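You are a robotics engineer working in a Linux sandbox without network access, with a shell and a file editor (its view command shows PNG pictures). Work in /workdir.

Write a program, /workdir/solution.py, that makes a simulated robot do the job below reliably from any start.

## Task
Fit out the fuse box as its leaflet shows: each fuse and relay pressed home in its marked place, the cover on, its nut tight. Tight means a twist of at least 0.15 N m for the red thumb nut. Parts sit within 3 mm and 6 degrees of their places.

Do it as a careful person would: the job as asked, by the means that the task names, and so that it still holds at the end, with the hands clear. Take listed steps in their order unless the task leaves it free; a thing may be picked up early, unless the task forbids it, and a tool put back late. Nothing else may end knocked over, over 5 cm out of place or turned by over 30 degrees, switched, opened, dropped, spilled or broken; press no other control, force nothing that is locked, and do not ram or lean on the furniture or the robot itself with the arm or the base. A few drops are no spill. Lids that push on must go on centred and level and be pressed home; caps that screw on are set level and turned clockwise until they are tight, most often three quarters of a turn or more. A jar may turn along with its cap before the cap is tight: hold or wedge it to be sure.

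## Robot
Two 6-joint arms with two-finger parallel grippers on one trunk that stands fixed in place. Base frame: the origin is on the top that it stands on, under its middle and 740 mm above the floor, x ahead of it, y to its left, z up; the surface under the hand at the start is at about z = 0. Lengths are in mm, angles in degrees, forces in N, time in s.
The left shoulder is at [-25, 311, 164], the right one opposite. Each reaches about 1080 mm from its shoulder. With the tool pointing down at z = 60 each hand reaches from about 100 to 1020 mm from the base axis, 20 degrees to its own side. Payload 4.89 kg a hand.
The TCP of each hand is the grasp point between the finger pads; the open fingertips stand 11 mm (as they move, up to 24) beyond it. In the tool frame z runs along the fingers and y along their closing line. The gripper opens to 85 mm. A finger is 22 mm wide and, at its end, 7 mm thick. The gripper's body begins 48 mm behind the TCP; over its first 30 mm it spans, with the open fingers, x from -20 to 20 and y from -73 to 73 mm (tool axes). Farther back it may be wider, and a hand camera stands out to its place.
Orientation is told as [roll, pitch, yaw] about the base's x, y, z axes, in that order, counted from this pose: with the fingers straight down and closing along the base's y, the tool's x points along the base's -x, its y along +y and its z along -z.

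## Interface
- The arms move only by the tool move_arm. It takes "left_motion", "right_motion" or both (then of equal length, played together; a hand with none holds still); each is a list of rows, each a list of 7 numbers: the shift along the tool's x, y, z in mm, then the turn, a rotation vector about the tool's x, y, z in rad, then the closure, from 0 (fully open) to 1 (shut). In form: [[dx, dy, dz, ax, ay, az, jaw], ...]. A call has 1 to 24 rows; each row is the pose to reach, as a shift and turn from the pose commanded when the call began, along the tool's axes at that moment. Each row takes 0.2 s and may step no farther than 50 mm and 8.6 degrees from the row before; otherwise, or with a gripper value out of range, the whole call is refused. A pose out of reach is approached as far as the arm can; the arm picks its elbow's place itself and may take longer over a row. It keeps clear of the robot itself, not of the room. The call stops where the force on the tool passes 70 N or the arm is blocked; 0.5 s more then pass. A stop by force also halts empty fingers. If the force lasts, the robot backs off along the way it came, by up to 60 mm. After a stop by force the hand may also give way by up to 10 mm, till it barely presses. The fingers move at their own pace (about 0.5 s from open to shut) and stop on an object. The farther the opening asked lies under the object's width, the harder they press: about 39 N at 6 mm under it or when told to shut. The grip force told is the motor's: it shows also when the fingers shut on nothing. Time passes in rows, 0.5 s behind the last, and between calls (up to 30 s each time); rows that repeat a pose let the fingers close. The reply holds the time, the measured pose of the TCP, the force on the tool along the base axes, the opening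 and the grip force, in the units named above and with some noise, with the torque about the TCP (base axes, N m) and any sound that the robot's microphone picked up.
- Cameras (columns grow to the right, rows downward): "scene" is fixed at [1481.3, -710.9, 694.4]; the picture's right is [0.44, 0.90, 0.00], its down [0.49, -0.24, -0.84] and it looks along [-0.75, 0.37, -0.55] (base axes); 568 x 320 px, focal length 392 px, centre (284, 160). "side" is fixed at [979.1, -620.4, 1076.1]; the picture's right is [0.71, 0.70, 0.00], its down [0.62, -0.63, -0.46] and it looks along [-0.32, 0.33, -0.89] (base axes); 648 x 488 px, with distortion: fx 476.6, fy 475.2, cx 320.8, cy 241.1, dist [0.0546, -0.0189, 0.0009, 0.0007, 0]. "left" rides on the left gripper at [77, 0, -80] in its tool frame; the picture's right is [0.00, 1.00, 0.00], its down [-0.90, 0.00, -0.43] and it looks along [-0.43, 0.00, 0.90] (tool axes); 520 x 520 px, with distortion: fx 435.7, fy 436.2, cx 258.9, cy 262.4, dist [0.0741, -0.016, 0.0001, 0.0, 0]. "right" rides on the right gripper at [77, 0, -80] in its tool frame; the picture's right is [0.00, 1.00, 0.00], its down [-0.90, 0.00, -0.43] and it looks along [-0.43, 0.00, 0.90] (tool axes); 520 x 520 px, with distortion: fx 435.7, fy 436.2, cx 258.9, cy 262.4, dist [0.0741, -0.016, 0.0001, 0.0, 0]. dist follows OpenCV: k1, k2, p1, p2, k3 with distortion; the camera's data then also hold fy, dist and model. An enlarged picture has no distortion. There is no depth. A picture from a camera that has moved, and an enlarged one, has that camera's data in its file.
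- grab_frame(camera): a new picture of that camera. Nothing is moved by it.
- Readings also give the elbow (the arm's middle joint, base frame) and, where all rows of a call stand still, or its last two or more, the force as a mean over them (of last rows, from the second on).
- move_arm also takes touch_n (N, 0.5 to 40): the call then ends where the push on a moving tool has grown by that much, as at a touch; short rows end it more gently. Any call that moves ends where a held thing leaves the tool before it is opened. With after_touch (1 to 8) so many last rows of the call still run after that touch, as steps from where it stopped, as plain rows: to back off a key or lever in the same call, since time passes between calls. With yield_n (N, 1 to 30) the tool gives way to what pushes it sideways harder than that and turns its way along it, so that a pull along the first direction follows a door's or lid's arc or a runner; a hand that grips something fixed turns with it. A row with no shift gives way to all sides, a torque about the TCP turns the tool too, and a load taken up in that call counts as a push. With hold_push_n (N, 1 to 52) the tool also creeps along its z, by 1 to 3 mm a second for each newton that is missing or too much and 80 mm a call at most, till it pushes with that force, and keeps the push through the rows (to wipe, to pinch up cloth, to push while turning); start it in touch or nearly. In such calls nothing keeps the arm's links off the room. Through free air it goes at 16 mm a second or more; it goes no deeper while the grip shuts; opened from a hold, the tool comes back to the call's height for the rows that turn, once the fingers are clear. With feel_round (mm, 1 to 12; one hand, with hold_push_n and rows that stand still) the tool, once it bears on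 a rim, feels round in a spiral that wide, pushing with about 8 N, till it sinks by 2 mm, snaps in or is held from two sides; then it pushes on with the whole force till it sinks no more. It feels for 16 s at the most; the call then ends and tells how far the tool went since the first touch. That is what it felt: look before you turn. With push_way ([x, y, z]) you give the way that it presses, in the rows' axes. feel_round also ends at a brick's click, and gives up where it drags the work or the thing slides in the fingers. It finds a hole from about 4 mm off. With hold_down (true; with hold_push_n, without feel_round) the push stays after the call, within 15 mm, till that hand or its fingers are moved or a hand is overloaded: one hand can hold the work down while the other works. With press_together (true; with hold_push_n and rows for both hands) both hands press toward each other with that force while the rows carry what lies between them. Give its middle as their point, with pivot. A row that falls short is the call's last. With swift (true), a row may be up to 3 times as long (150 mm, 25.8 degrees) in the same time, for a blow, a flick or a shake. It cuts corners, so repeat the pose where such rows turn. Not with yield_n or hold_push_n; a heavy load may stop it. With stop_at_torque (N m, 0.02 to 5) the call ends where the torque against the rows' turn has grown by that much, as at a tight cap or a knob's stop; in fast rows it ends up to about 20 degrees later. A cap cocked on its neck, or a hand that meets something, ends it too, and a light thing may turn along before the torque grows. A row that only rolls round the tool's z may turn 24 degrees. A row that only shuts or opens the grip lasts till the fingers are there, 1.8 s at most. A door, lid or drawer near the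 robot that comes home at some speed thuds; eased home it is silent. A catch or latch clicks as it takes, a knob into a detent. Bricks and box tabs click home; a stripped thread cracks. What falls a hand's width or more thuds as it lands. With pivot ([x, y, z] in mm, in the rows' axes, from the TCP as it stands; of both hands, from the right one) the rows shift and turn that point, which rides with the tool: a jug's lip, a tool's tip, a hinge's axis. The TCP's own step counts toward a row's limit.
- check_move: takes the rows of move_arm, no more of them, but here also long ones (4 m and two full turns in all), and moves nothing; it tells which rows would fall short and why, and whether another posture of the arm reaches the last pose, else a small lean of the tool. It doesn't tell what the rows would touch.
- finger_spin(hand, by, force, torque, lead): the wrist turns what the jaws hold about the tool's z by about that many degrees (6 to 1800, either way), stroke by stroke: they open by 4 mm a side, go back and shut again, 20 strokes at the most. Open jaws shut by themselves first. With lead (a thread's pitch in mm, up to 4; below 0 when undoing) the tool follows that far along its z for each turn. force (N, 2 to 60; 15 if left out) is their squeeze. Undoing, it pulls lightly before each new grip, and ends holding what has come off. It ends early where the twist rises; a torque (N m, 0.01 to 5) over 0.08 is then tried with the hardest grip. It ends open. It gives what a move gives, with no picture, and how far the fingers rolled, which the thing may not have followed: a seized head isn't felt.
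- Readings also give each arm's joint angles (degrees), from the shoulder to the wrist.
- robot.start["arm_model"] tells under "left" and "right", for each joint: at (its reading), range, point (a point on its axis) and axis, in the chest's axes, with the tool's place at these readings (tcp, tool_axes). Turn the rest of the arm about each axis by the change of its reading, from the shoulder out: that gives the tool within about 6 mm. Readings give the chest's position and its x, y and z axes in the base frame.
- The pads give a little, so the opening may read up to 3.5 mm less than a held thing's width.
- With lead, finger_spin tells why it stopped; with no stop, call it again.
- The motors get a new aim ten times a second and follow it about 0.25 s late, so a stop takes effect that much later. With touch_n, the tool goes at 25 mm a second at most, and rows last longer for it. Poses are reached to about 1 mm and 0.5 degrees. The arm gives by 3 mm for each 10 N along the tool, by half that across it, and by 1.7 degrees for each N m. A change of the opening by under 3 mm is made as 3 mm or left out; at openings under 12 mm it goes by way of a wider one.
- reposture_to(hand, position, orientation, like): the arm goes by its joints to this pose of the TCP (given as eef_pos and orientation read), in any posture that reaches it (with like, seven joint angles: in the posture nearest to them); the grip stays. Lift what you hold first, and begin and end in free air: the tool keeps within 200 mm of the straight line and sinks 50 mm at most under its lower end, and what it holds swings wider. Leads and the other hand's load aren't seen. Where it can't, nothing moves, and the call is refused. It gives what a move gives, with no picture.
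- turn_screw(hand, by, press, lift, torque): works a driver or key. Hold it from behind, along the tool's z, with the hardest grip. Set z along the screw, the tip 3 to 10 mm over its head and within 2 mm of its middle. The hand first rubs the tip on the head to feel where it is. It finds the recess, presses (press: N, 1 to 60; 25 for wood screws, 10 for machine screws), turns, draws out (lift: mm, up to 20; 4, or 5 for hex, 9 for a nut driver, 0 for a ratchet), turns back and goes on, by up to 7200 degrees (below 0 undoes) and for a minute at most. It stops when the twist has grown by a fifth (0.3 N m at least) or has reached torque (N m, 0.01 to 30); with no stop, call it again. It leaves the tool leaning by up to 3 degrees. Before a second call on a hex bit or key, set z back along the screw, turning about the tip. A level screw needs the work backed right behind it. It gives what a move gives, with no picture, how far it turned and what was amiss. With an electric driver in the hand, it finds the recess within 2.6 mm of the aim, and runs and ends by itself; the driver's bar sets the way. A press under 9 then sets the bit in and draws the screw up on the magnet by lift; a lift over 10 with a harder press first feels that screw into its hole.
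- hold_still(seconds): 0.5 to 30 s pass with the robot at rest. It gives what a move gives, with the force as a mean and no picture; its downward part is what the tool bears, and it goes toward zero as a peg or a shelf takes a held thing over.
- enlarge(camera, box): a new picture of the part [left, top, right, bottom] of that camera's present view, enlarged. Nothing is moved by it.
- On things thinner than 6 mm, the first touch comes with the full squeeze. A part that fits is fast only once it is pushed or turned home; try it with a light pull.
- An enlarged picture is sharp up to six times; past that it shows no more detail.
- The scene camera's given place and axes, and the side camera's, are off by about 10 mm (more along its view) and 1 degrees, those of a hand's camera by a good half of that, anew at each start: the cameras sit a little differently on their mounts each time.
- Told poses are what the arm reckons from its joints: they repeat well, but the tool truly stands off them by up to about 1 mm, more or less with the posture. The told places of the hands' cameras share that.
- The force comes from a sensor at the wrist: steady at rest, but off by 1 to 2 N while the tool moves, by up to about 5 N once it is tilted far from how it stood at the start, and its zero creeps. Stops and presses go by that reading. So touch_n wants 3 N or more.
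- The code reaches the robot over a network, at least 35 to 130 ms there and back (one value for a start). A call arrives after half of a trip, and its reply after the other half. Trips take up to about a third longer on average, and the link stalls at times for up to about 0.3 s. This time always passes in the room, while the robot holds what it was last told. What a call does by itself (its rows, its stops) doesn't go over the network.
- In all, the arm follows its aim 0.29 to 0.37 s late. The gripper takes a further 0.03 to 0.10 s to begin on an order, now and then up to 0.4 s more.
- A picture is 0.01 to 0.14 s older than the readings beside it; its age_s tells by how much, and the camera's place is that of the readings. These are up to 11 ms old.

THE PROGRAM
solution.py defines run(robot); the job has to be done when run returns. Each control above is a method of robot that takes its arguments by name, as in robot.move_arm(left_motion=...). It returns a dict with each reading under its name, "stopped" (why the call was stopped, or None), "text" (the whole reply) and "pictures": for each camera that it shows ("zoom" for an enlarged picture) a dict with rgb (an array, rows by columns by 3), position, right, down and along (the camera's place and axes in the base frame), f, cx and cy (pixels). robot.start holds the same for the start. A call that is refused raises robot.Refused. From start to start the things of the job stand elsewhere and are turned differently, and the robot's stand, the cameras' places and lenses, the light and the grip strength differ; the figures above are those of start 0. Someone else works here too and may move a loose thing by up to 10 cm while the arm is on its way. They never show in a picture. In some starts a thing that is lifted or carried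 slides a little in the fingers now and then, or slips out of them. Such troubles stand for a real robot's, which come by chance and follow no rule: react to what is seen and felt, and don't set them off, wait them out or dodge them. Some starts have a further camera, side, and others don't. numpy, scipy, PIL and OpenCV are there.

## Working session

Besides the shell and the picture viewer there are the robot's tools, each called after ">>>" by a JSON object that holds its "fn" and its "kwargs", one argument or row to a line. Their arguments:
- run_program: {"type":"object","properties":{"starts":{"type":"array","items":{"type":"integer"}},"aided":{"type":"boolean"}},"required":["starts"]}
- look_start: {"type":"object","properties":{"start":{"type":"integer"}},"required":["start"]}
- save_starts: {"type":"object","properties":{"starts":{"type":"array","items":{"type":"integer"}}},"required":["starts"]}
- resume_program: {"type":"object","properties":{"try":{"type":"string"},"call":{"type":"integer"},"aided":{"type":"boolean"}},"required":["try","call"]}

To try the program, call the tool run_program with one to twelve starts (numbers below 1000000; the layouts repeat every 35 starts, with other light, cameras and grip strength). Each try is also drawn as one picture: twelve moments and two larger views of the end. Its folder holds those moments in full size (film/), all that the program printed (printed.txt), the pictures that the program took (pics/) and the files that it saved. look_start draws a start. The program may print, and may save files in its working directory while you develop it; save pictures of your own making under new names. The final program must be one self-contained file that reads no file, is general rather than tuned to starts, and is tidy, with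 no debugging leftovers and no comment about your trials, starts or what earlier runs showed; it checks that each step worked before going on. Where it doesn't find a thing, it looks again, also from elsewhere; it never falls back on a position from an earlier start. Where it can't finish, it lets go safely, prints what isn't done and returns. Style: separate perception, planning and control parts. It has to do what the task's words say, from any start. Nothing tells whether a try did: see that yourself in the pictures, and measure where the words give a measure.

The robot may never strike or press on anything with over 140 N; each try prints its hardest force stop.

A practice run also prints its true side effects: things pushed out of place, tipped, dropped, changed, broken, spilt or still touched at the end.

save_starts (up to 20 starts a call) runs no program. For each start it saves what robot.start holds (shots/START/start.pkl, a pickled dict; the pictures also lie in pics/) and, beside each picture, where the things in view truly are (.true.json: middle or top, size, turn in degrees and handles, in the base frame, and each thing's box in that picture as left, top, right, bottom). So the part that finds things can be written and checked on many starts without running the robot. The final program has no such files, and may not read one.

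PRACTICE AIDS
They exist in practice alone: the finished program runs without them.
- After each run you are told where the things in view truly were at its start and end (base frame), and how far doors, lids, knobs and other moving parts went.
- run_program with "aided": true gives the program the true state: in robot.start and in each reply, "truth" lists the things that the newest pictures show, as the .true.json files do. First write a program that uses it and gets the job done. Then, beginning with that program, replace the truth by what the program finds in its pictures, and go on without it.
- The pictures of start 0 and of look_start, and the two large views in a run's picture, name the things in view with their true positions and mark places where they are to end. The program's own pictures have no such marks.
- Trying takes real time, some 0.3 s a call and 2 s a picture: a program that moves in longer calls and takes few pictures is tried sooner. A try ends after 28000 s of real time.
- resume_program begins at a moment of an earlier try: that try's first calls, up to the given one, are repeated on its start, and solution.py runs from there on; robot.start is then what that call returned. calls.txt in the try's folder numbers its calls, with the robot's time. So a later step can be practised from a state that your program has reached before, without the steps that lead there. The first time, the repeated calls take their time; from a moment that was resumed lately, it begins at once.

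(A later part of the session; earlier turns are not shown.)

View /workdir/v/t.png

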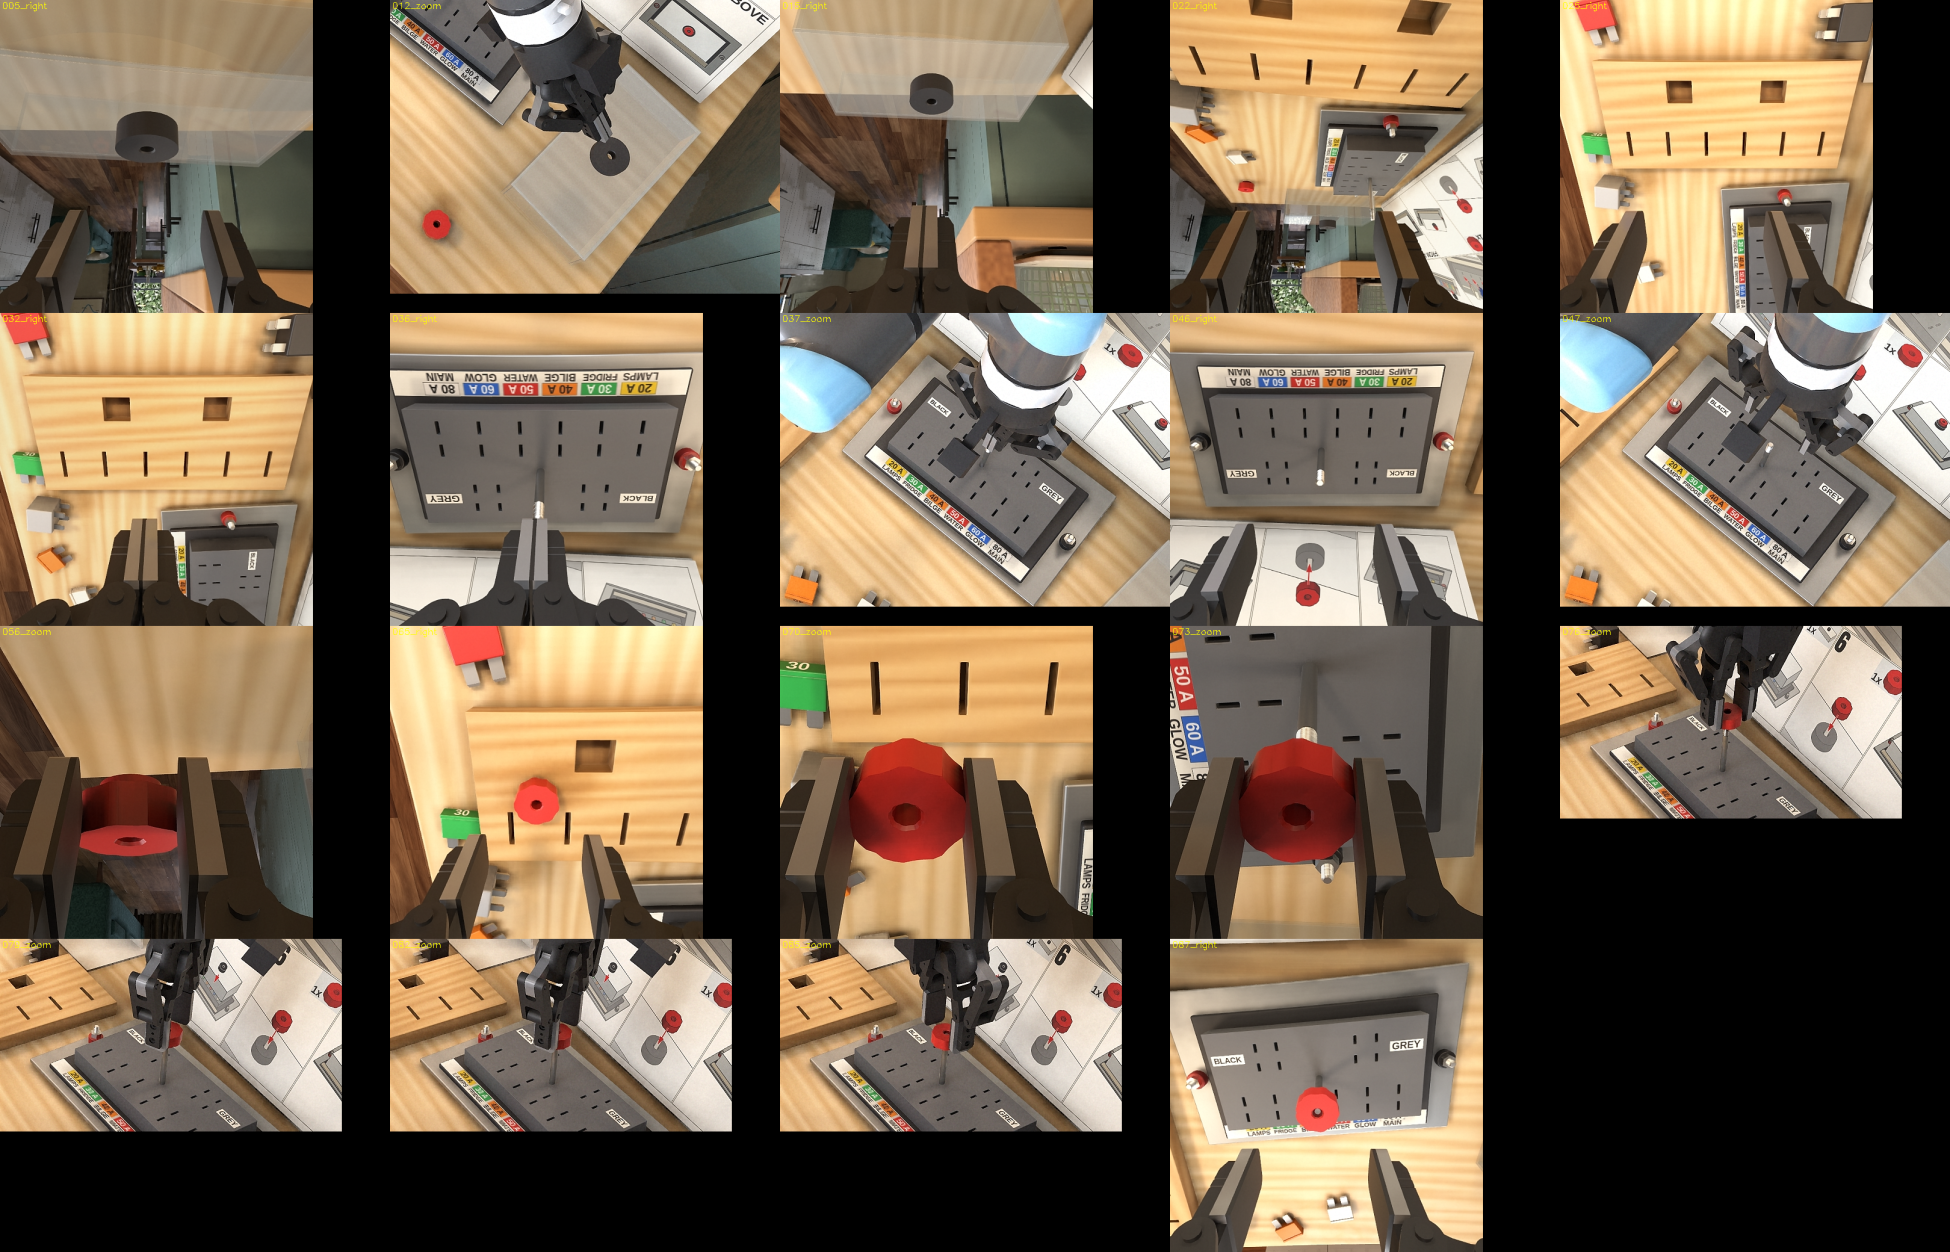

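```bash
cd /workdir; ls; ls dev runs; cat dev/lib1.py
```

```text
dev
last.sh
mont.py
pics
runs
shots
solution.py
start0
survey.py
survey.txt
tile.py
v
dev:
ba1.py
cal0.pkl
cv0.py
e1.py
e2.py
e3.py
e4.py
e5.py
e6.py
e7.py
e8.py
k0.py
lib0.py
lib1.py
m1.py
m2.py
m3.py

runs:
003_start0
004_start0
005_start0
006_start0
007_start0
008_start35
008_start36
008_start37
008_start38
008_start39
008_start40
008_start41
008_start42
008_start43
008_start44
008_start45
008_start46
009_start0
010_start0
011_start0
import numpy as np, pickle, os
from scipy.spatial.transform import Rotation as Rot
R0=np.diag([-1.,1,-1]); np.set_printoptions(suppress=True,precision=1,linewidth=200)
def pose(p=(0,0,0),R=np.eye(3)):
    T=np.eye(4); T[:3,:3]=R; T[:3,3]=p; return T
def rot(ax,a): return Rot.from_euler(ax,a,degrees=True).as_matrix()
def ori(rpy): return rot('xyz',rpy)@R0
def up(T,h): return pose([0,0,h])@T
inv=np.linalg.inv
def tip(g): return np.interp(g,[0,13,30,43,60,85],[23.2,23.5,22.7,21.3,18.2,10.5])
class Arm:
    def __init__(s,robot):
        s.r=robot; s.st=robot.start; s.gap=s.st['right_finger_gap'] if s.st['right_finger_force']<5 else 0; s.log=[]; s.cmd=s.T
    @property
    def T(s): return pose(s.st['right_eef_pos'],ori(s.st['right_orientation']))
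    def go(s,T,gap=None,step=40,rstep=7,hold=1,**kw):
        if gap is not None: s.gap=gap
        while True:
            D=inv(s.cmd)@T; d=D[:3,3]; rv=Rot.from_matrix(D[:3,:3]).as_rotvec()
            n=max(1,int(np.ceil(max(np.linalg.norm(d)/step,np.degrees(np.linalg.norm(rv))/rstep))))
            rows=[[*(d*k/n),*(rv*k/n),1-s.gap/85.3] for k in range(1,n+1)]
            rows+=[rows[-1]]*hold; done=len(rows)<=24; rows=rows[:24]
            s.st=s.r.move_arm(right_motion=[[float(x) for x in r] for r in rows],**kw)
            s.cmd=s.cmd@pose(rows[-1][:3],Rot.from_rotvec(rows[-1][3:6]).as_matrix())
            if s.st['stopped'] or 'hold_push_n' in kw: s.cmd=s.T; break
            if done: break
        return s.st
    def fine(s,T,tol=.35):
        s.go(T,hold=2)
        for i in range(5):
            e=T[:3,3]-s.T[:3,3]
            if np.linalg.norm(e)<tol: break
            s.go(pose(e*.8)@s.cmd)
        print('  fine',i,T[:3,3]-s.T[:3,3])
    def grip(s,gap): s.go(s.cmd,gap,hold=3)
    def show(s,tag=''):
        t=s.st
        print(tag,t['right_eef_pos'],t['right_orientation'],'F',t['right_wrist_force'],t['right_moment'],'gap',t['right_finger_gap'],t['right_finger_force'],(t['stopped'] or '')[:60],{k:v for k,v in t.items() if k not in ('text','stopped','truth','pictures','t','arm_model') and not k.startswith(('left_','right_','chest','right joints','stopped in'))})
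    def pic(s,tag='',cam='right',box=None):
        r=s.r.grab_frame(camera=cam) if box is None else s.r.enlarge(camera=cam,box=box)
        pic=list(r['pictures'].values())[0]
        s.log.append(dict(tag=tag,cam=cam,pic=pic,T=s.T,gap=s.st['right_finger_gap'],truth=r.get('truth')))
        return pic
    def zoom(s,cam,P,size,tag=''):
        pic=s.r.start['pictures'][cam] if cam in s.r.start.get('pictures',{}) else pickle.load(open('/workdir/shots/0/start.pkl','rb'))['pictures'][cam]
        q=np.array(P)-pic['position']; z=q@pic['along']
        u=pic['cx']+pic['f']*(q@pic['right'])/z; v=pic['cy']+pic['f']*(q@pic['down'])/z; h=size/2/z*pic['f']
        s.pic(tag,cam,[int(u-h),int(v-h),int(u+h),int(v+h)])
    def save(s,name='log.pkl'): pickle.dump(s.log,open(name,'wb'))
def lying(c,yawb,h):
    b=np.array([np.cos(np.radians(yawb)),np.sin(np.radians(yawb)),0]); x=np.array([0,0,1.]); z=-b
    return pose([*c,h],np.c_[x,np.cross(z,x),z])
def sidegrasp(P,th,low,zlow,w):
    b=-P[:3,2]; U=np.array([0,0,1.]); t=np.radians(th)
    z=np.sin(t)*b-np.cos(t)*U; x=-(np.cos(t)*b+np.sin(t)*U)
    c=P[:3,3]-b*low; c[2]=zlow
    return pose(c-11*x-tip(w)*z,np.c_[x,np.cross(z,x),z])
BLOCK=pose([856,-236,0],rot('z',3.745))@pose([0.9,-1.4,0])
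```

```bash
cd /workdir; cat dev/cv0.py dev/ba1.py dev/k0.py; cat last.sh tile.py; head -60 survey.txt
```

```text
import numpy as np, cv2, pickle
from scipy.spatial.transform import Rotation as Rot
from scipy.optimize import least_squares
def camR(pic):
    R=np.array([pic['right'],pic['down'],pic['along']],float).T
    u,_,vt=np.linalg.svd(R); return u@vt
def project(pic,P,cal=np.zeros(6)):
    R=camR(pic); c=pic['position']+R@cal[:3]; R=R@Rot.from_rotvec(cal[3:6]).as_matrix()
    q=(np.asarray(P,float)-c)@R; x=q[...,0]/q[...,2]; y=q[...,1]/q[...,2]
    if pic.get('dist') is not None:
        k1,k2,p1,p2,k3=pic['dist']; r2=x*x+y*y; g=1+r2*(k1+r2*(k2+r2*k3))
        x,y=x*g+2*p1*x*y+p2*(r2+2*x*x),y*g+p1*(r2+2*y*y)+2*p2*x*y
    return np.stack([x*pic['f']+pic['cx']-.5,y*pic.get('fy',pic['f'])+pic['cy']-.5],-1)
def onplane(pic,uv,z,cal=np.zeros(6)):
    R=camR(pic); c=pic['position']+R@cal[:3]; R=R@Rot.from_rotvec(cal[3:6]).as_matrix()
    K=np.array([[pic['f'],0,pic['cx']-.5],[0,pic.get('fy',pic['f']),pic['cy']-.5],[0,0,1]])
    n=cv2.undistortPoints(np.asarray(uv,float).reshape(-1,1,2),K,np.array(pic.get('dist',np.zeros(5)),float)).reshape(-1,2)
    d=np.c_[n,np.ones(len(n))]@R.T
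    return c+d*((z-c[2])/d[:,2:])
def ortho(pic,x0,x1,y0,y1,z,res,cal=np.zeros(6),T=np.eye(4)):
    X,Y=np.meshgrid(np.arange(x0,x1,res),np.arange(y1,y0,-res))
    P=np.stack([X,Y,X*0+z],-1)@T[:3,:3].T+T[:3,3]
    uv=project(pic,P,cal).astype(np.float32)
    return cv2.remap(pic['rgb'],uv[...,0],uv[...,1],cv2.INTER_CUBIC)
def darkblobs(rgb,k=15):
    g=cv2.cvtColor(rgb,cv2.COLOR_RGB2GRAY).astype(np.float32)
    bg=cv2.morphologyEx(cv2.GaussianBlur(g,(0,0),0.8),cv2.MORPH_CLOSE,np.ones((k,k),np.uint8))
    d=(bg-g)/(bg+5)
    n,lab,st,_=cv2.connectedComponentsWithStats((d>0.4).astype(np.uint8))
    out=[]
    for i in range(1,n):
        if 12<st[i,4]<900:
            m=cv2.dilate((lab==i).astype(np.uint8),np.ones((3,3),np.uint8))>0
            y,x=np.nonzero(m); w=np.clip(d[m]-0.1,0,None); out.append([x@w/w.sum(),y@w/w.sum(),st[i,4]])
    return np.array(out)
from cv0 import *
L=pickle.load(open('../runs/004_start0/log.pkl','rb'))
c=L[2]['pic']
px=np.array([(1137,101),(1171,99),(1145,159),(1177,157),(1152,210),(1183,208),(1159,255),(1188,253),(1165,297),(1192,295),(1170,334),(1196,333),(1237,137),(1270,135),(1238,172),(1269,170),(1243,279),(1270,278),(1244,305),(1270,303)],float)/(1950/2080)-[1040,0]
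P=onplane(c,px,30)
pa=np.array([(135,330),(183,330),(230,330),(277,330),(325,330),(373,330)],float)/(1950/2080)
P=np.vstack([P,onplane(L[0]['pic'],pa,18)])
cal=np.zeros(6); B=[darkblobs(l['pic']['rgb']) for l in L]
for gate,views in((8,[0,2,1,8]),(9,[0,1,2,3,4,5,6,8]),(4,[0,1,2,3,4,5,6,8,11]),(2,[0,1,2,3,4,5,6,8,11])):
    obs=[]
    for i in views:
        uv=project(L[i]['pic'],P,cal)
        for j,u in enumerate(uv):
            d=np.linalg.norm(B[i][:,:2]-u,axis=1)
            if d.min()<gate: obs.append((i,j,*B[i][d.argmin(),:2]))
    obs=np.array(obs)
    def res(x):
        Q=x[6:].reshape(-1,3)
        r=[(project(L[i]['pic'],Q[obs[obs[:,0]==i,1].astype(int)],x[:6])-obs[obs[:,0]==i,2:]).ravel() for i in views]
        return np.concatenate(r+[x[:3]/20,x[3:6]/0.03,(Q-P).ravel()/200])
    s=least_squares(res,np.r_[cal,P.ravel()],loss='soft_l1',f_scale=0.5,x_scale='jac'); cal=s.x[:6]; P=s.x[6:].reshape(-1,3)
    print(len(obs),np.median(abs(s.fun)),cal[:3].round(2),np.degrees(cal[3:]).round(2))
np.set_printoptions(suppress=True,precision=2)
F=P[:12]; m=F.mean(0); ax=np.linalg.svd((F-m)[:,:2])[2][0]; yaw=np.arctan2(ax[1],ax[0]); yaw=(yaw+np.pi/2)%np.pi-np.pi/2; print(m,np.degrees(yaw))
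Rz=Rot.from_euler('z',yaw).as_matrix()
print((P[:20]-[856,-236,0])@Rz); print(P[20:])
pickle.dump((cal,P,yaw),open('cal0.pkl','wb'))
import numpy as np
def ik(T):
    z=T[:3,2]; W2=T[:3,3]-242*z-[60,-420,164]
    r=np.hypot(*W2[:2]); q1=np.arctan2(W2[1],W2[0])-np.arcsin(134/r)
    u=np.array([np.cos(q1),np.sin(q1),0]); n=np.array([-u[1],u[0],0])
    q6=np.arccos(z@n); m=(z-np.cos(q6)*n)/np.sin(q6); phi=np.arctan2(-m[2],m@u)
    a=W2@u-100*np.sin(phi); h=W2[2]-100*np.cos(phi); return np.hypot(a,h)
#!/bin/bash
# montage of the pictures of the newest run: last.sh cols [n]
R=$(ls -d /workdir/runs/* | tail -1); python3 /workdir/tile.py /workdir/v/t.png $1 $(ls $R/pics/*.png | grep -v /000_ | tail -${2:-100})
import sys,cv2,numpy as np
out=sys.argv[1]; cols=int(sys.argv[2]); fs=sys.argv[3:]
ims=[cv2.imread(f) for f in fs]
h=max(i.shape[0] for i in ims); w=max(i.shape[1] for i in ims)
rows=(len(ims)+cols-1)//cols
M=np.zeros((rows*h,cols*w,3),np.uint8)
for k,(i,f) in enumerate(zip(ims,fs)):
    r,c=divmod(k,cols); M[r*h:r*h+i.shape[0],c*w:c*w+i.shape[1]]=i
    cv2.putText(M,f.split('/')[-1][:-4],(c*w+3,r*h+14),0,0.5,(0,255,255),1)
if M.shape[1]>1950:
    s=1950/M.shape[1]; M=cv2.resize(M,None,fx=s,fy=s,interpolation=cv2.INTER_AREA)
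cv2.imwrite(out,M)
== 0 ['scene', 'right', 'left', 'side'] [388.4, -7.2, 347.9] [418.4, -439.7, 266.0] [0.0, 0.1, 0.0] [0.1, -0.0, 163.9]
    fuse block [856.0, -236.0, 47.0] [250.0, 150.0, 93.0] 4.0 0
    clear fuse cover [1066.0, -268.0, 34.0] [184.0, 96.0, 67.0] 83.0 0
    large yellow fuse [503.0, -317.0, 4.0] [10.0, 29.0, 34.0] -162.0 88
    large green fuse [686.0, -455.0, 4.0] [10.0, 29.0, 34.0] -6.0 88
    large orange fuse [807.0, -448.0, 4.0] [10.0, 29.0, 34.0] 119.0 88
    large red fuse [562.0, -429.0, 4.0] [10.0, 29.0, 34.0] 11.0 88
    large blue fuse [486.0, -423.0, 4.0] [10.0, 29.0, 34.0] 154.0 88
    large white fuse [874.0, -419.0, 4.0] [10.0, 29.0, 34.0] 102.0 88
    black relay [564.0, -216.0, 14.0] [28.0, 28.0, 37.0] -90.0 90
    grey relay [736.0, -441.0, 14.0] [28.0, 28.0, 37.0] 80.0 90
    red thumb nut [1000.0, -430.0, 8.0] [28.0, 28.0, 15.0] 145.0 0
    model water can [325.0, -403.0, 25.0] [21.0, 21.0, 34.0] -90.0 0
    mushroom vent [325.0, -351.0, 20.0] [20.0, 20.0, 23.0] -90.0 0
    model chimney [325.0, -299.0, 30.0] [14.0, 14.0, 44.0] -90.0 0
    bow board [255.0, -403.0, 32.0] [8.0, 52.0, 49.0] -90.0 0
    model boat leaflet [519.0, 30.0, 133.0] [420.0, 193.0, 265.0] -90.0 0
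== 1 ['scene', 'right', 'left', 'side'] [474.7, 5.6, 286.0] [549.0, -492.6, 319.9] [0.0, 0.0, 0.0] [0.0, -0.1, 164.1]
    fuse block [857.0, -221.0, 47.0] [250.0, 150.0, 93.0] 1.0 0
    clear fuse cover [941.0, -386.0, 34.0] [184.0, 96.0, 67.0] -168.0 0
    large yellow fuse [538.0, -219.0, 4.0] [10.0, 29.0, 34.0] -95.0 88
    large green fuse [635.0, -491.0, 4.0] [10.0, 29.0, 34.0] -58.0 88
    large orange fuse [776.0, -439.0, 4.0] [10.0, 29.0, 34.0] 25.0 88
    large red fuse [552.0, -365.0, 4.0] [10.0, 29.0, 34.0] -101.0 88
    large blue fuse [786.0, -385.0, 4.0] [10.0, 29.0, 34.0] -65.0 88
    large white fuse [502.0, -292.0, 4.0] [10.0, 29.0, 34.0] 96.0 88
    black relay [620.0, -270.0, 26.0] [28.0, 28.0, 37.0] 0.0 0
    grey relay [541.0, -439.0, 14.0] [28.0, 28.0, 37.0] -90.0 90
    red thumb nut [1081.0, -410.0, 8.0] [28.0, 28.0, 15.0] -142.0 0
    model boat leaflet [519.0, 30.0, 133.0] [420.0, 193.0, 265.0] -90.0 0
    cabin roof [372.0, 30.0, 21.0] [245.0, 58.0, 17.0] -90.0 0
    roof rest [372.0, 30.0, 6.0] [162.0, 60.0, 12.0] -90.0 0
    model hull [255.0, 30.0, 26.0] [420.0, 100.0, 51.0] -90.0 0
    fuse stand [648.0, -315.0, 9.0] [110.0, 244.0, 18.0] 0.0 0
== 2 ['scene', 'right', 'left', 'side'] [559.2, 43.1, 316.9] [462.9, -410.8, 323.7] [-0.1, 0.0, 0.0] [-0.0, 0.0, 164.0]
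    fuse block [856.0, -226.0, 47.0] [250.0, 150.0, 93.0] -4.0 0
    clear fuse cover [1077.0, -277.0, 34.0] [184.0, 96.0, 67.0] 86.0 0
    large yellow fuse [743.0, -350.0, 4.0] [10.0, 29.0, 34.0] -159.0 88
    large green fuse [546.0, -361.0, 4.0] [10.0, 29.0, 34.0] 39.0 88
    large orange fuse [811.0, -334.0, 4.0] [10.0, 29.0, 34.0] 99.0 88
    large red fuse [567.0, -423.0, 4.0] [10.0, 29.0, 34.0] -83.0 88
    large blue fuse [735.0, -445.0, 4.0] [10.0, 29.0, 34.0] 72.0 88
    large white fuse [505.0, -284.0, 4.0] [10.0, 29.0, 34.0] 88.0 88
    black relay [799.0, -406.0, 14.0] [28.0, 28.0, 37.0] -177.0 90
    grey relay [883.0, -382.0, 14.0] [28.0, 28.0, 37.0] 68.0 90
    red thumb nut [871.0, -454.0, 8.0] [28.0, 28.0, 15.0] 152.0 0
    model boat leaflet [519.0, 30.0, 133.0] [420.0, 193.0, 265.0] -90.0 0
    model water can [325.0, -403.0, 25.0] [21.0, 21.0, 34.0] -90.0 0
    mushroom vent [325.0, -351.0, 20.0] [20.0, 20.0, 23.0] -90.0 0
    model chimney [325.0, -299.0, 30.0] [14.0, 14.0, 44.0] -90.0 0
    cabin roof [372.0, 30.0, 21.0] [245.0, 58.0, 17.0] -90.0 0
== 3 ['scene', 'right', 'left', 'side'] [474.3, -28.1, 298.7] [420.7, -515.9, 303.2] [-0.1, 0.0, 0.1] [0.1, -0.1, 163.9]
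    fuse block [860.0, -235.0, 47.0] [250.0, 150.0, 93.0] 0.0 0
    clear fuse cover [1085.0, -257.0, 34.0] [184.0, 96.0, 67.0] 88.0 0
    large yellow fuse [693.0, -456.0, 4.0] [10.0, 29.0, 34.0] 8.0 88
    large green fuse [702.0, -157.0, 4.0] [10.0, 29.0, 34.0] -180.0 88
    large orange fuse [577.0, -471.0, 4.0] [10.0, 29.0, 34.0] -7.0 88
    large red fuse [898.0, -394.0, 4.0] [10.0, 29.0, 34.0] -81.0 88
    large blue fuse [774.0, -342.0, 4.0] [10.0, 29.0, 34.0] 74.0 88
    large white fuse [832.0, -368.0, 4.0] [10.0, 29.0, 34.0] 62.0 88
```

View /workdir/start0/pics/000_side.png

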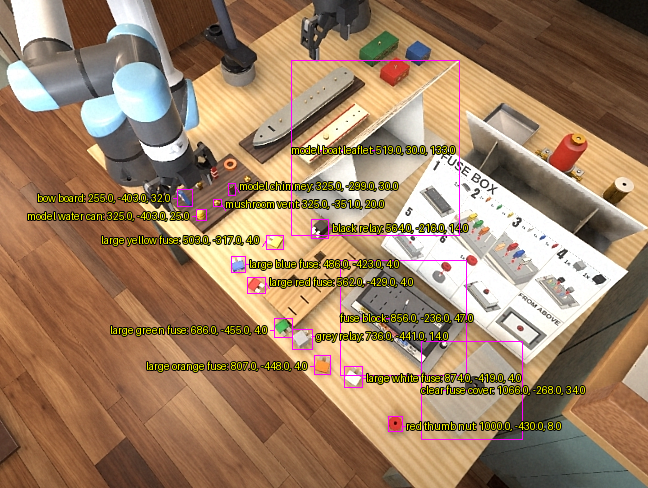

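```bash
cd /workdir; cat dev/e8.py; cat dev/e7.py; ls runs/011_start0 runs/011_start0/pics; grep -E "^==|fuse block|cover|nut|stand|leaflet" survey.txt | awk '{$1=$1};1' | cut -c1-110 | sed 's/\[250.0, 150.0, 93.0\]//; s/\[184.0, 96.0, 67.0\]//; s/\[28.0, 28.0, 15.0\]//; s/\.0//g' | grep -vE "boat|stand" | awk '/^==/{printf "\n%s ", $2; next}{printf "| %s ", $0}' | sed 's/clear fuse //; s/fuse block/B/; s/red thumb //; s/fuse box leaflet/L/; s/\[420, 193, 265\]//'
```

```text
def run(robot):
    a=Arm(robot)
    robot.move_arm(left_motion=[[0,0,-30*k,0,0,0,0] for k in (1,2,3)]+[[0,40*k,-90,0,0,0,0] for k in range(1,7)])
    C=pose([1066,-268,0],rot('z',83)); R=ori([0,-40,0])
    G=pose(np.array([1066,-268,56])+11*R[:,0]-22*R[:,2],R)
    a.go(pose([850,-300,250],R),52); a.go(up(G,60)); a.pic('pre'); a.go(up(G,10)); a.go(up(G,-5),step=2,touch_n=4); a.show('top'); print(G[:3,3])
    a.go(up(a.cmd,2)); a.grip(0); a.show('grip'); H=inv(C)@a.T
    a.go(up(a.cmd,30),step=10); a.show('lift'); a.zoom('side',[1066,-268,60],300); a.go(pose([-30,0,80])@a.cmd); a.pic('held')
    S=pose([648,-330,18],rot('z',90)); T=S@H
    a.go(up(T,90)); a.go(up(T,6)); a.go(up(T,-5),step=2,touch_n=4); a.show('down'); print(T[:3,3]); a.grip(55); a.go(up(a.cmd,60)); a.pic('staged')
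    G=pose([648,-330,18+56+22],ori([0,0,0])); a.go(up(G,100)); a.pic('staged'); a.go(up(G,6)); a.go(up(G,-5),step=2,touch_n=4); a.show('top'); a.go(up(a.cmd,2)); a.grip(0); a.show('grip'); H=inv(S)@a.T
    a.go(up(a.cmd,85),step=20); a.pic('held'); a.show('held')
    T=pose([-.8,.5,0])@BLOCK@pose([0,0,15],rot('z',180))@H; print(T[:3,3])
    a.go(up(T,90)); a.go(up(T,35)); a.pic('over'); a.zoom('side',[856,-236,60],300)
    a.go(up(T,-3),step=2,touch_n=5); a.show('touch')
    a.go(a.cmd,hold=8,hold_push_n=15,feel_round=4); a.show('feel')
    a.go(a.cmd,hold=8,hold_push_n=30); a.show('push'); a.go(up(a.cmd,1)); a.grip(55); a.go(up(a.cmd,70)); a.pic('on'); a.zoom('side',[856,-236,60],300)
    # nut
    N=pose([1000,-430,0]); R=ori([0,-30,-7]); G=pose(np.array([1000,-430,1])+11*R[:,0]-22.7*R[:,2]-np.array([4,0,0]),R)
    a.go(up(G,120),45); a.go(up(G,8)); a.go(up(G,-5),step=2,touch_n=4); a.show('table'); a.go(up(a.cmd,2)); a.grip(0); a.show('grip'); H=inv(N)@a.T
    a.go(up(a.cmd,70),step=20); a.pic('held',box=[130,230,400,500]); S=pose([646,-395,18]); T=S@H
    a.go(up(T,50)); a.go(up(T,6)); a.go(up(T,-5),step=2,touch_n=4); a.show('down'); a.grip(45); a.go(up(a.cmd,50))
    G=pose([646,-395,18+4+22.7],ori([0,0,0])); a.go(up(G,50)); a.pic('staged'); a.go(G,step=5,touch_n=4); a.grip(0); a.show('grip'); H=inv(S)@a.T
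    a.go(up(a.cmd,100)); a.pic('held',box=[130,230,400,500])
    T=pose([-.8,.5,0])@pose(BLOCK[:3,3]+[0,0,93])@H; print(T[:3,3])
    a.go(up(T,25)); a.go(up(T,4)); a.pic('over',box=[130,230,400,500]); a.go(up(T,-12),step=1.5,touch_n=4); a.show('touch'); a.zoom('scene',[856,-236,90],180)
    for k in range(4):
        a.st=robot.finger_spin(hand='right',by=1800,force=20,torque=0.25,lead=1.0); a.show('spin'); print(a.st['text'][-500:]); a.cmd=a.T
        a.zoom('scene',[856,-236,90],180)
        if a.st['stopped']: break
    a.gap=50; a.go(up(a.cmd,50)); a.pic('end')
    a.save()
def fuse(a,c,yb,x,off,mode):
    b=np.array([np.cos(np.radians(yb)),np.sin(np.radians(yb))])
    P=lying(np.array(c)+11*b,yb,4.5)
    G=sidegrasp(P,15,21,1,29)
    a.go(up(G,120),42); a.go(up(G,8))
    a.go(up(G,-5),step=2,touch_n=4)
    a.go(up(a.cmd,2)); a.grip(0); G=a.T
    a.go(up(a.cmd,80))
    H=inv(P)@G
    S=pose([674.5,-416,18],rot('z',-90)); T=S@H
    a.go(pose([640,-420,140],ori([0,0,-90]))); a.go(up(T,45)); a.go(up(T,16))
    a.go(up(T,-2),step=2,touch_n=4); a.show('in')
    a.grip(45); a.go(a.cmd@pose([0,0,-25])); a.go(up(a.cmd,100))
    G=pose([674.5,-416,18+7+23.5],ori([0,0,0]))
    a.go(up(G,60),22); a.go(G,step=5,touch_n=5); a.grip(0); H=inv(S)@a.T
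    a.go(up(a.cmd,70),step=10)
    T=pose(off)@BLOCK@pose([x,-24,34])@H; print(T[:3,3])
    a.go(up(T,60)); a.go(up(T,16))
    if mode=='hop':
        for d in ([3,3,4],[2,2,2],[0,4,0],[6,6,6]):
            E=[]
            for k in range(6):
                a.go(pose(np.array(d)*(1+.1*k),rot('xyz',[0,0,0]))@up(T,16),hold=0); a.go(up(T,16),hold=1); E.append(a.T[:3,3]-up(T,16)[:3,3])
            print(d,np.array(E).ravel())
        a.go(up(T,-3),step=1.5,touch_n=5); a.show('touch')
        for f in (15,25,35): a.go(a.cmd,hold=8,hold_push_n=f); a.show('push%d'%f)
    else:
        a.go(up(T,-3),step=1.5,touch_n=5); a.show('touch')
        a.go(a.cmd,hold=8,hold_push_n=30,feel_round=4); a.show('feel')
    a.go(a.T); a.show('eased'); a.grip(20); a.go(up(a.cmd,80))
def run(robot):
    a=Arm(robot)
    robot.move_arm(left_motion=[[0,0,-30*k,0,0,0,0] for k in (1,2,3)]+[[0,40*k,-90,0,0,0,0] for k in range(1,7)])
    fuse(a,[510.3,-316.1],198,-67.5,[-.8,.5,0],'hop')
    fuse(a,[562-6*np.cos(.192)+1,-429-6*np.sin(.192)-1],11,13.5,[1.5,0,0],'feel')
    # grey relay
    yb=80; b=np.array([np.cos(np.radians(yb)),np.sin(np.radians(yb))])
    P=lying(np.array([737,-442])+7.5*b,yb,14); G=sidegrasp(P,15,25,8,28)
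    a.go(up(G,100),40); a.pic('relay'); a.go(G,step=5,touch_n=5); a.show('relay'); a.grip(0); a.show('grip'); H=inv(P)@a.T; a.go(up(a.cmd,90)); a.pic('held',box=[130,230,400,500])
    S=pose([646,-395,18+11],rot('z',-90)); T=S@H
    a.go(up(T,50)); a.go(up(T,5)); a.go(up(T,-3),step=1.5,touch_n=4); a.show('stand'); print(T[:3,3]); a.grip(45); a.go(a.cmd@pose([0,0,-35])); a.pic('stood'); a.go(up(a.cmd,100))
    G=S@pose([0,0,8+22.7],ori([0,0,90]))
    a.go(up(G,60),42); a.pic('stood'); a.go(G,step=5,touch_n=5); a.grip(0); a.show('grip2'); H=inv(S)@a.T; a.go(up(a.cmd,80)); a.pic('held',box=[130,230,400,500])
    T=pose([-.8,.5,0])@BLOCK@pose([40,22,34])@H; print(T[:3,3])
    a.go(up(T,60)); a.go(up(T,15)); a.pic('hover',box=[130,230,400,500]); a.go(up(T,-3),step=1.5,touch_n=5); a.show('touch')
    a.go(a.cmd,hold=8,hold_push_n=30,feel_round=4); a.show('feel')
    a.go(a.T); a.grip(40); a.go(up(a.cmd,80)); a.pic('done'); a.zoom('side',[856,-236,40],200)
    a.save()
runs/011_start0:
calls.txt
film
film.png
log.pkl
pics
printed.txt
solution.py

runs/011_start0/pics:
000_left.json
000_left.png
000_right.json
000_right.png
000_scene.json
000_scene.png
000_side.json
000_side.png
005_right.json
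005_right.png
012_zoom.json
012_zoom.png
015_right.json
015_right.png
022_right.json
022_right.png
025_right.json
025_right.png
032_right.json
032_right.png
036_right.json
036_right.png
037_zoom.json
037_zoom.png
046_right.json
046_right.png
047_zoom.json
047_zoom.png
056_zoom.json
056_zoom.png
065_right.json
065_right.png
070_zoom.json
070_zoom.png
073_zoom.json
073_zoom.png
076_zoom.json
076_zoom.png
079_zoom.json
079_zoom.png
082_zoom.json
082_zoom.png
085_zoom.json
085_zoom.png
087_right.json
087_right.png

0 | B [856, -236, 47]  4 0 | cover [1066, -268, 34]  83 0 | nut [1000, -430, 8]  145 0 
1 | B [857, -221, 47]  1 0 | cover [941, -386, 34]  -168 0 | nut [1081, -410, 8]  -142 0 
2 | B [856, -226, 47]  -4 0 | cover [1077, -277, 34]  86 0 | nut [871, -454, 8]  152 0 
3 | B [860, -235, 47]  0 0 | cover [1085, -257, 34]  88 0 | nut [967, -359, 8]  -5 0 
4 | B [860, -235, 47]  0 0 | cover [1087, -286, 34]  88 0 | nut [916, -428, 8]  90 0 
5 | B [890, -302, 47]  -73 0 | cover [1073, -308, 34]  95 0 | nut [1101, -440, 8]  152 0 
6 | B [860, -235, 47]  0 0 | cover [1086, -339, 34]  95 0 | nut [933, -386, 8]  169 0 
7 | B [813, -288, 47]  -6 0 | cover [1032, -316, 34]  87 0 | nut [1066, -465, 8]  22 0 
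8 | B [864, -282, 47]  -1 0 | cover [1081, -298, 34]  85 0 | nut [878, -468, 8]  174 0 
9 | B [874, -242, 47]  -3 0 | cover [1086, -282, 34]  89 0 | nut [881, -408, 8]  -177 0 
10 | B [843, -235, 47]  0 0 | cover [1058, -331, 34]  83 0 | nut [846, -372, 8]  162 0 
11 | B [873, -236, 47]  -2 0 | cover [1067, -260, 34]  91 0 | nut [1025, -441, 8]  139 0 
12 | B [815, -421, 47]  163 0 | cover [1038, -333, 34]  89 0 | nut [988, -456, 8]  175 0 | L [820, -81, 133]  0 0 | diesel filter leaflet [840, 131, 133] [420, 193, 265] 180 0 
13 | B [853, -273, 47]  2 0 | cover [1070, -291, 34]  83 0 | nut [995, -434, 8]  81 0 
14 | B [867, -221, 47]  1 0 | cover [1085, -287, 34]  96 0 | nut [1102, -431, 8]  142 0 
15 | B [857, -232, 47]  -7 0 | cover [1063, -255, 34]  86 0 | nut [786, -363, 8]  114 0 
16 | B [808, -283, 47]  1 0 | cover [1010, -391, 34]  84 0 | nut [729, -504, 8]  -15 0 
17 | B [868, -232, 47]  0 0 | cover [1096, -259, 34]  90 0 | nut [1008, -383, 8]  138 0 
18 | B [862, -224, 47]  0 0 | cover [1085, -298, 34]  89 0 | nut [894, -372, 8]  60 0 
19 | B [850, -242, 47]  -3 0 | cover [1075, -262, 34]  99 0 | nut [1072, -412, 8]  -42 0 
20 | B [853, -225, 47]  3 0 | cover [1087, -298, 34]  95 0 | nut [743, -364, 8]  162 0 
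21 | B [878, -228, 47]  0 0 | cover [1079, -299, 34]  -86 0 | nut [933, -400, 8]  125 0 
22 | B [860, -235, 47]  0 0 | cover [1088, -340, 34]  98 0 | nut [932, -443, 8]  -46 0 
23 | B [878, -234, 47]  -1 0 | cover [1088, -275, 34]  -98 0 | nut [808, -424, 8]  106 0 
24 | B [866, -234, 47]  2 0 | cover [1074, -271, 34]  97 0 | nut [1094, -444, 8]  170 0 
25 | B [869, -219, 47]  -1 0 | cover [1070, -313, 34]  91 0 | nut [975, -446, 8]  95 0 
26 | B [792, -397, 47]  92 0 | cover [1020, -305, 34]  91 0 | nut [1062, -464, 8]  -34 0 
27 | B [860, -235, 47]  0 0 | cover [1081, -258, 34]  95 0 | nut [1051, -441, 8]  -29 0 
28 | B [876, -272, 47]  -1 0 | cover [1078, -345, 34]  92 0 | nut [958, -487, 8]  22 0 
29 | B [857, -241, 47]  3 0 | cover [1094, -310, 34]  91 0 | nut [975, -450, 8]  -147 0 
30 | B [867, -241, 47]  1 0 | cover [1086, -248, 34]  96 0 | nut [790, -440, 8]  42 0 
31 | B [860, -235, 47]  0 0 | cover [1057, -289, 34]  85 0 | nut [943, -401, 8]  50 0 
32 | B [860, -285, 47]  0 0 | cover [1079, -326, 34]  92 0 | nut [861, -491, 8]  -32 0 
33 | B [838, -346, 47]  108 0 | cover [1037, -329, 34]  92 0 | nut [874, -522, 8]  -116 0 | L [820, -81, 133]  0 0 
34 | B [853, -228, 47]  1 0 | cover [1054, -340, 34]  91 0 | nut [907, -437, 8]  16 0 
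```

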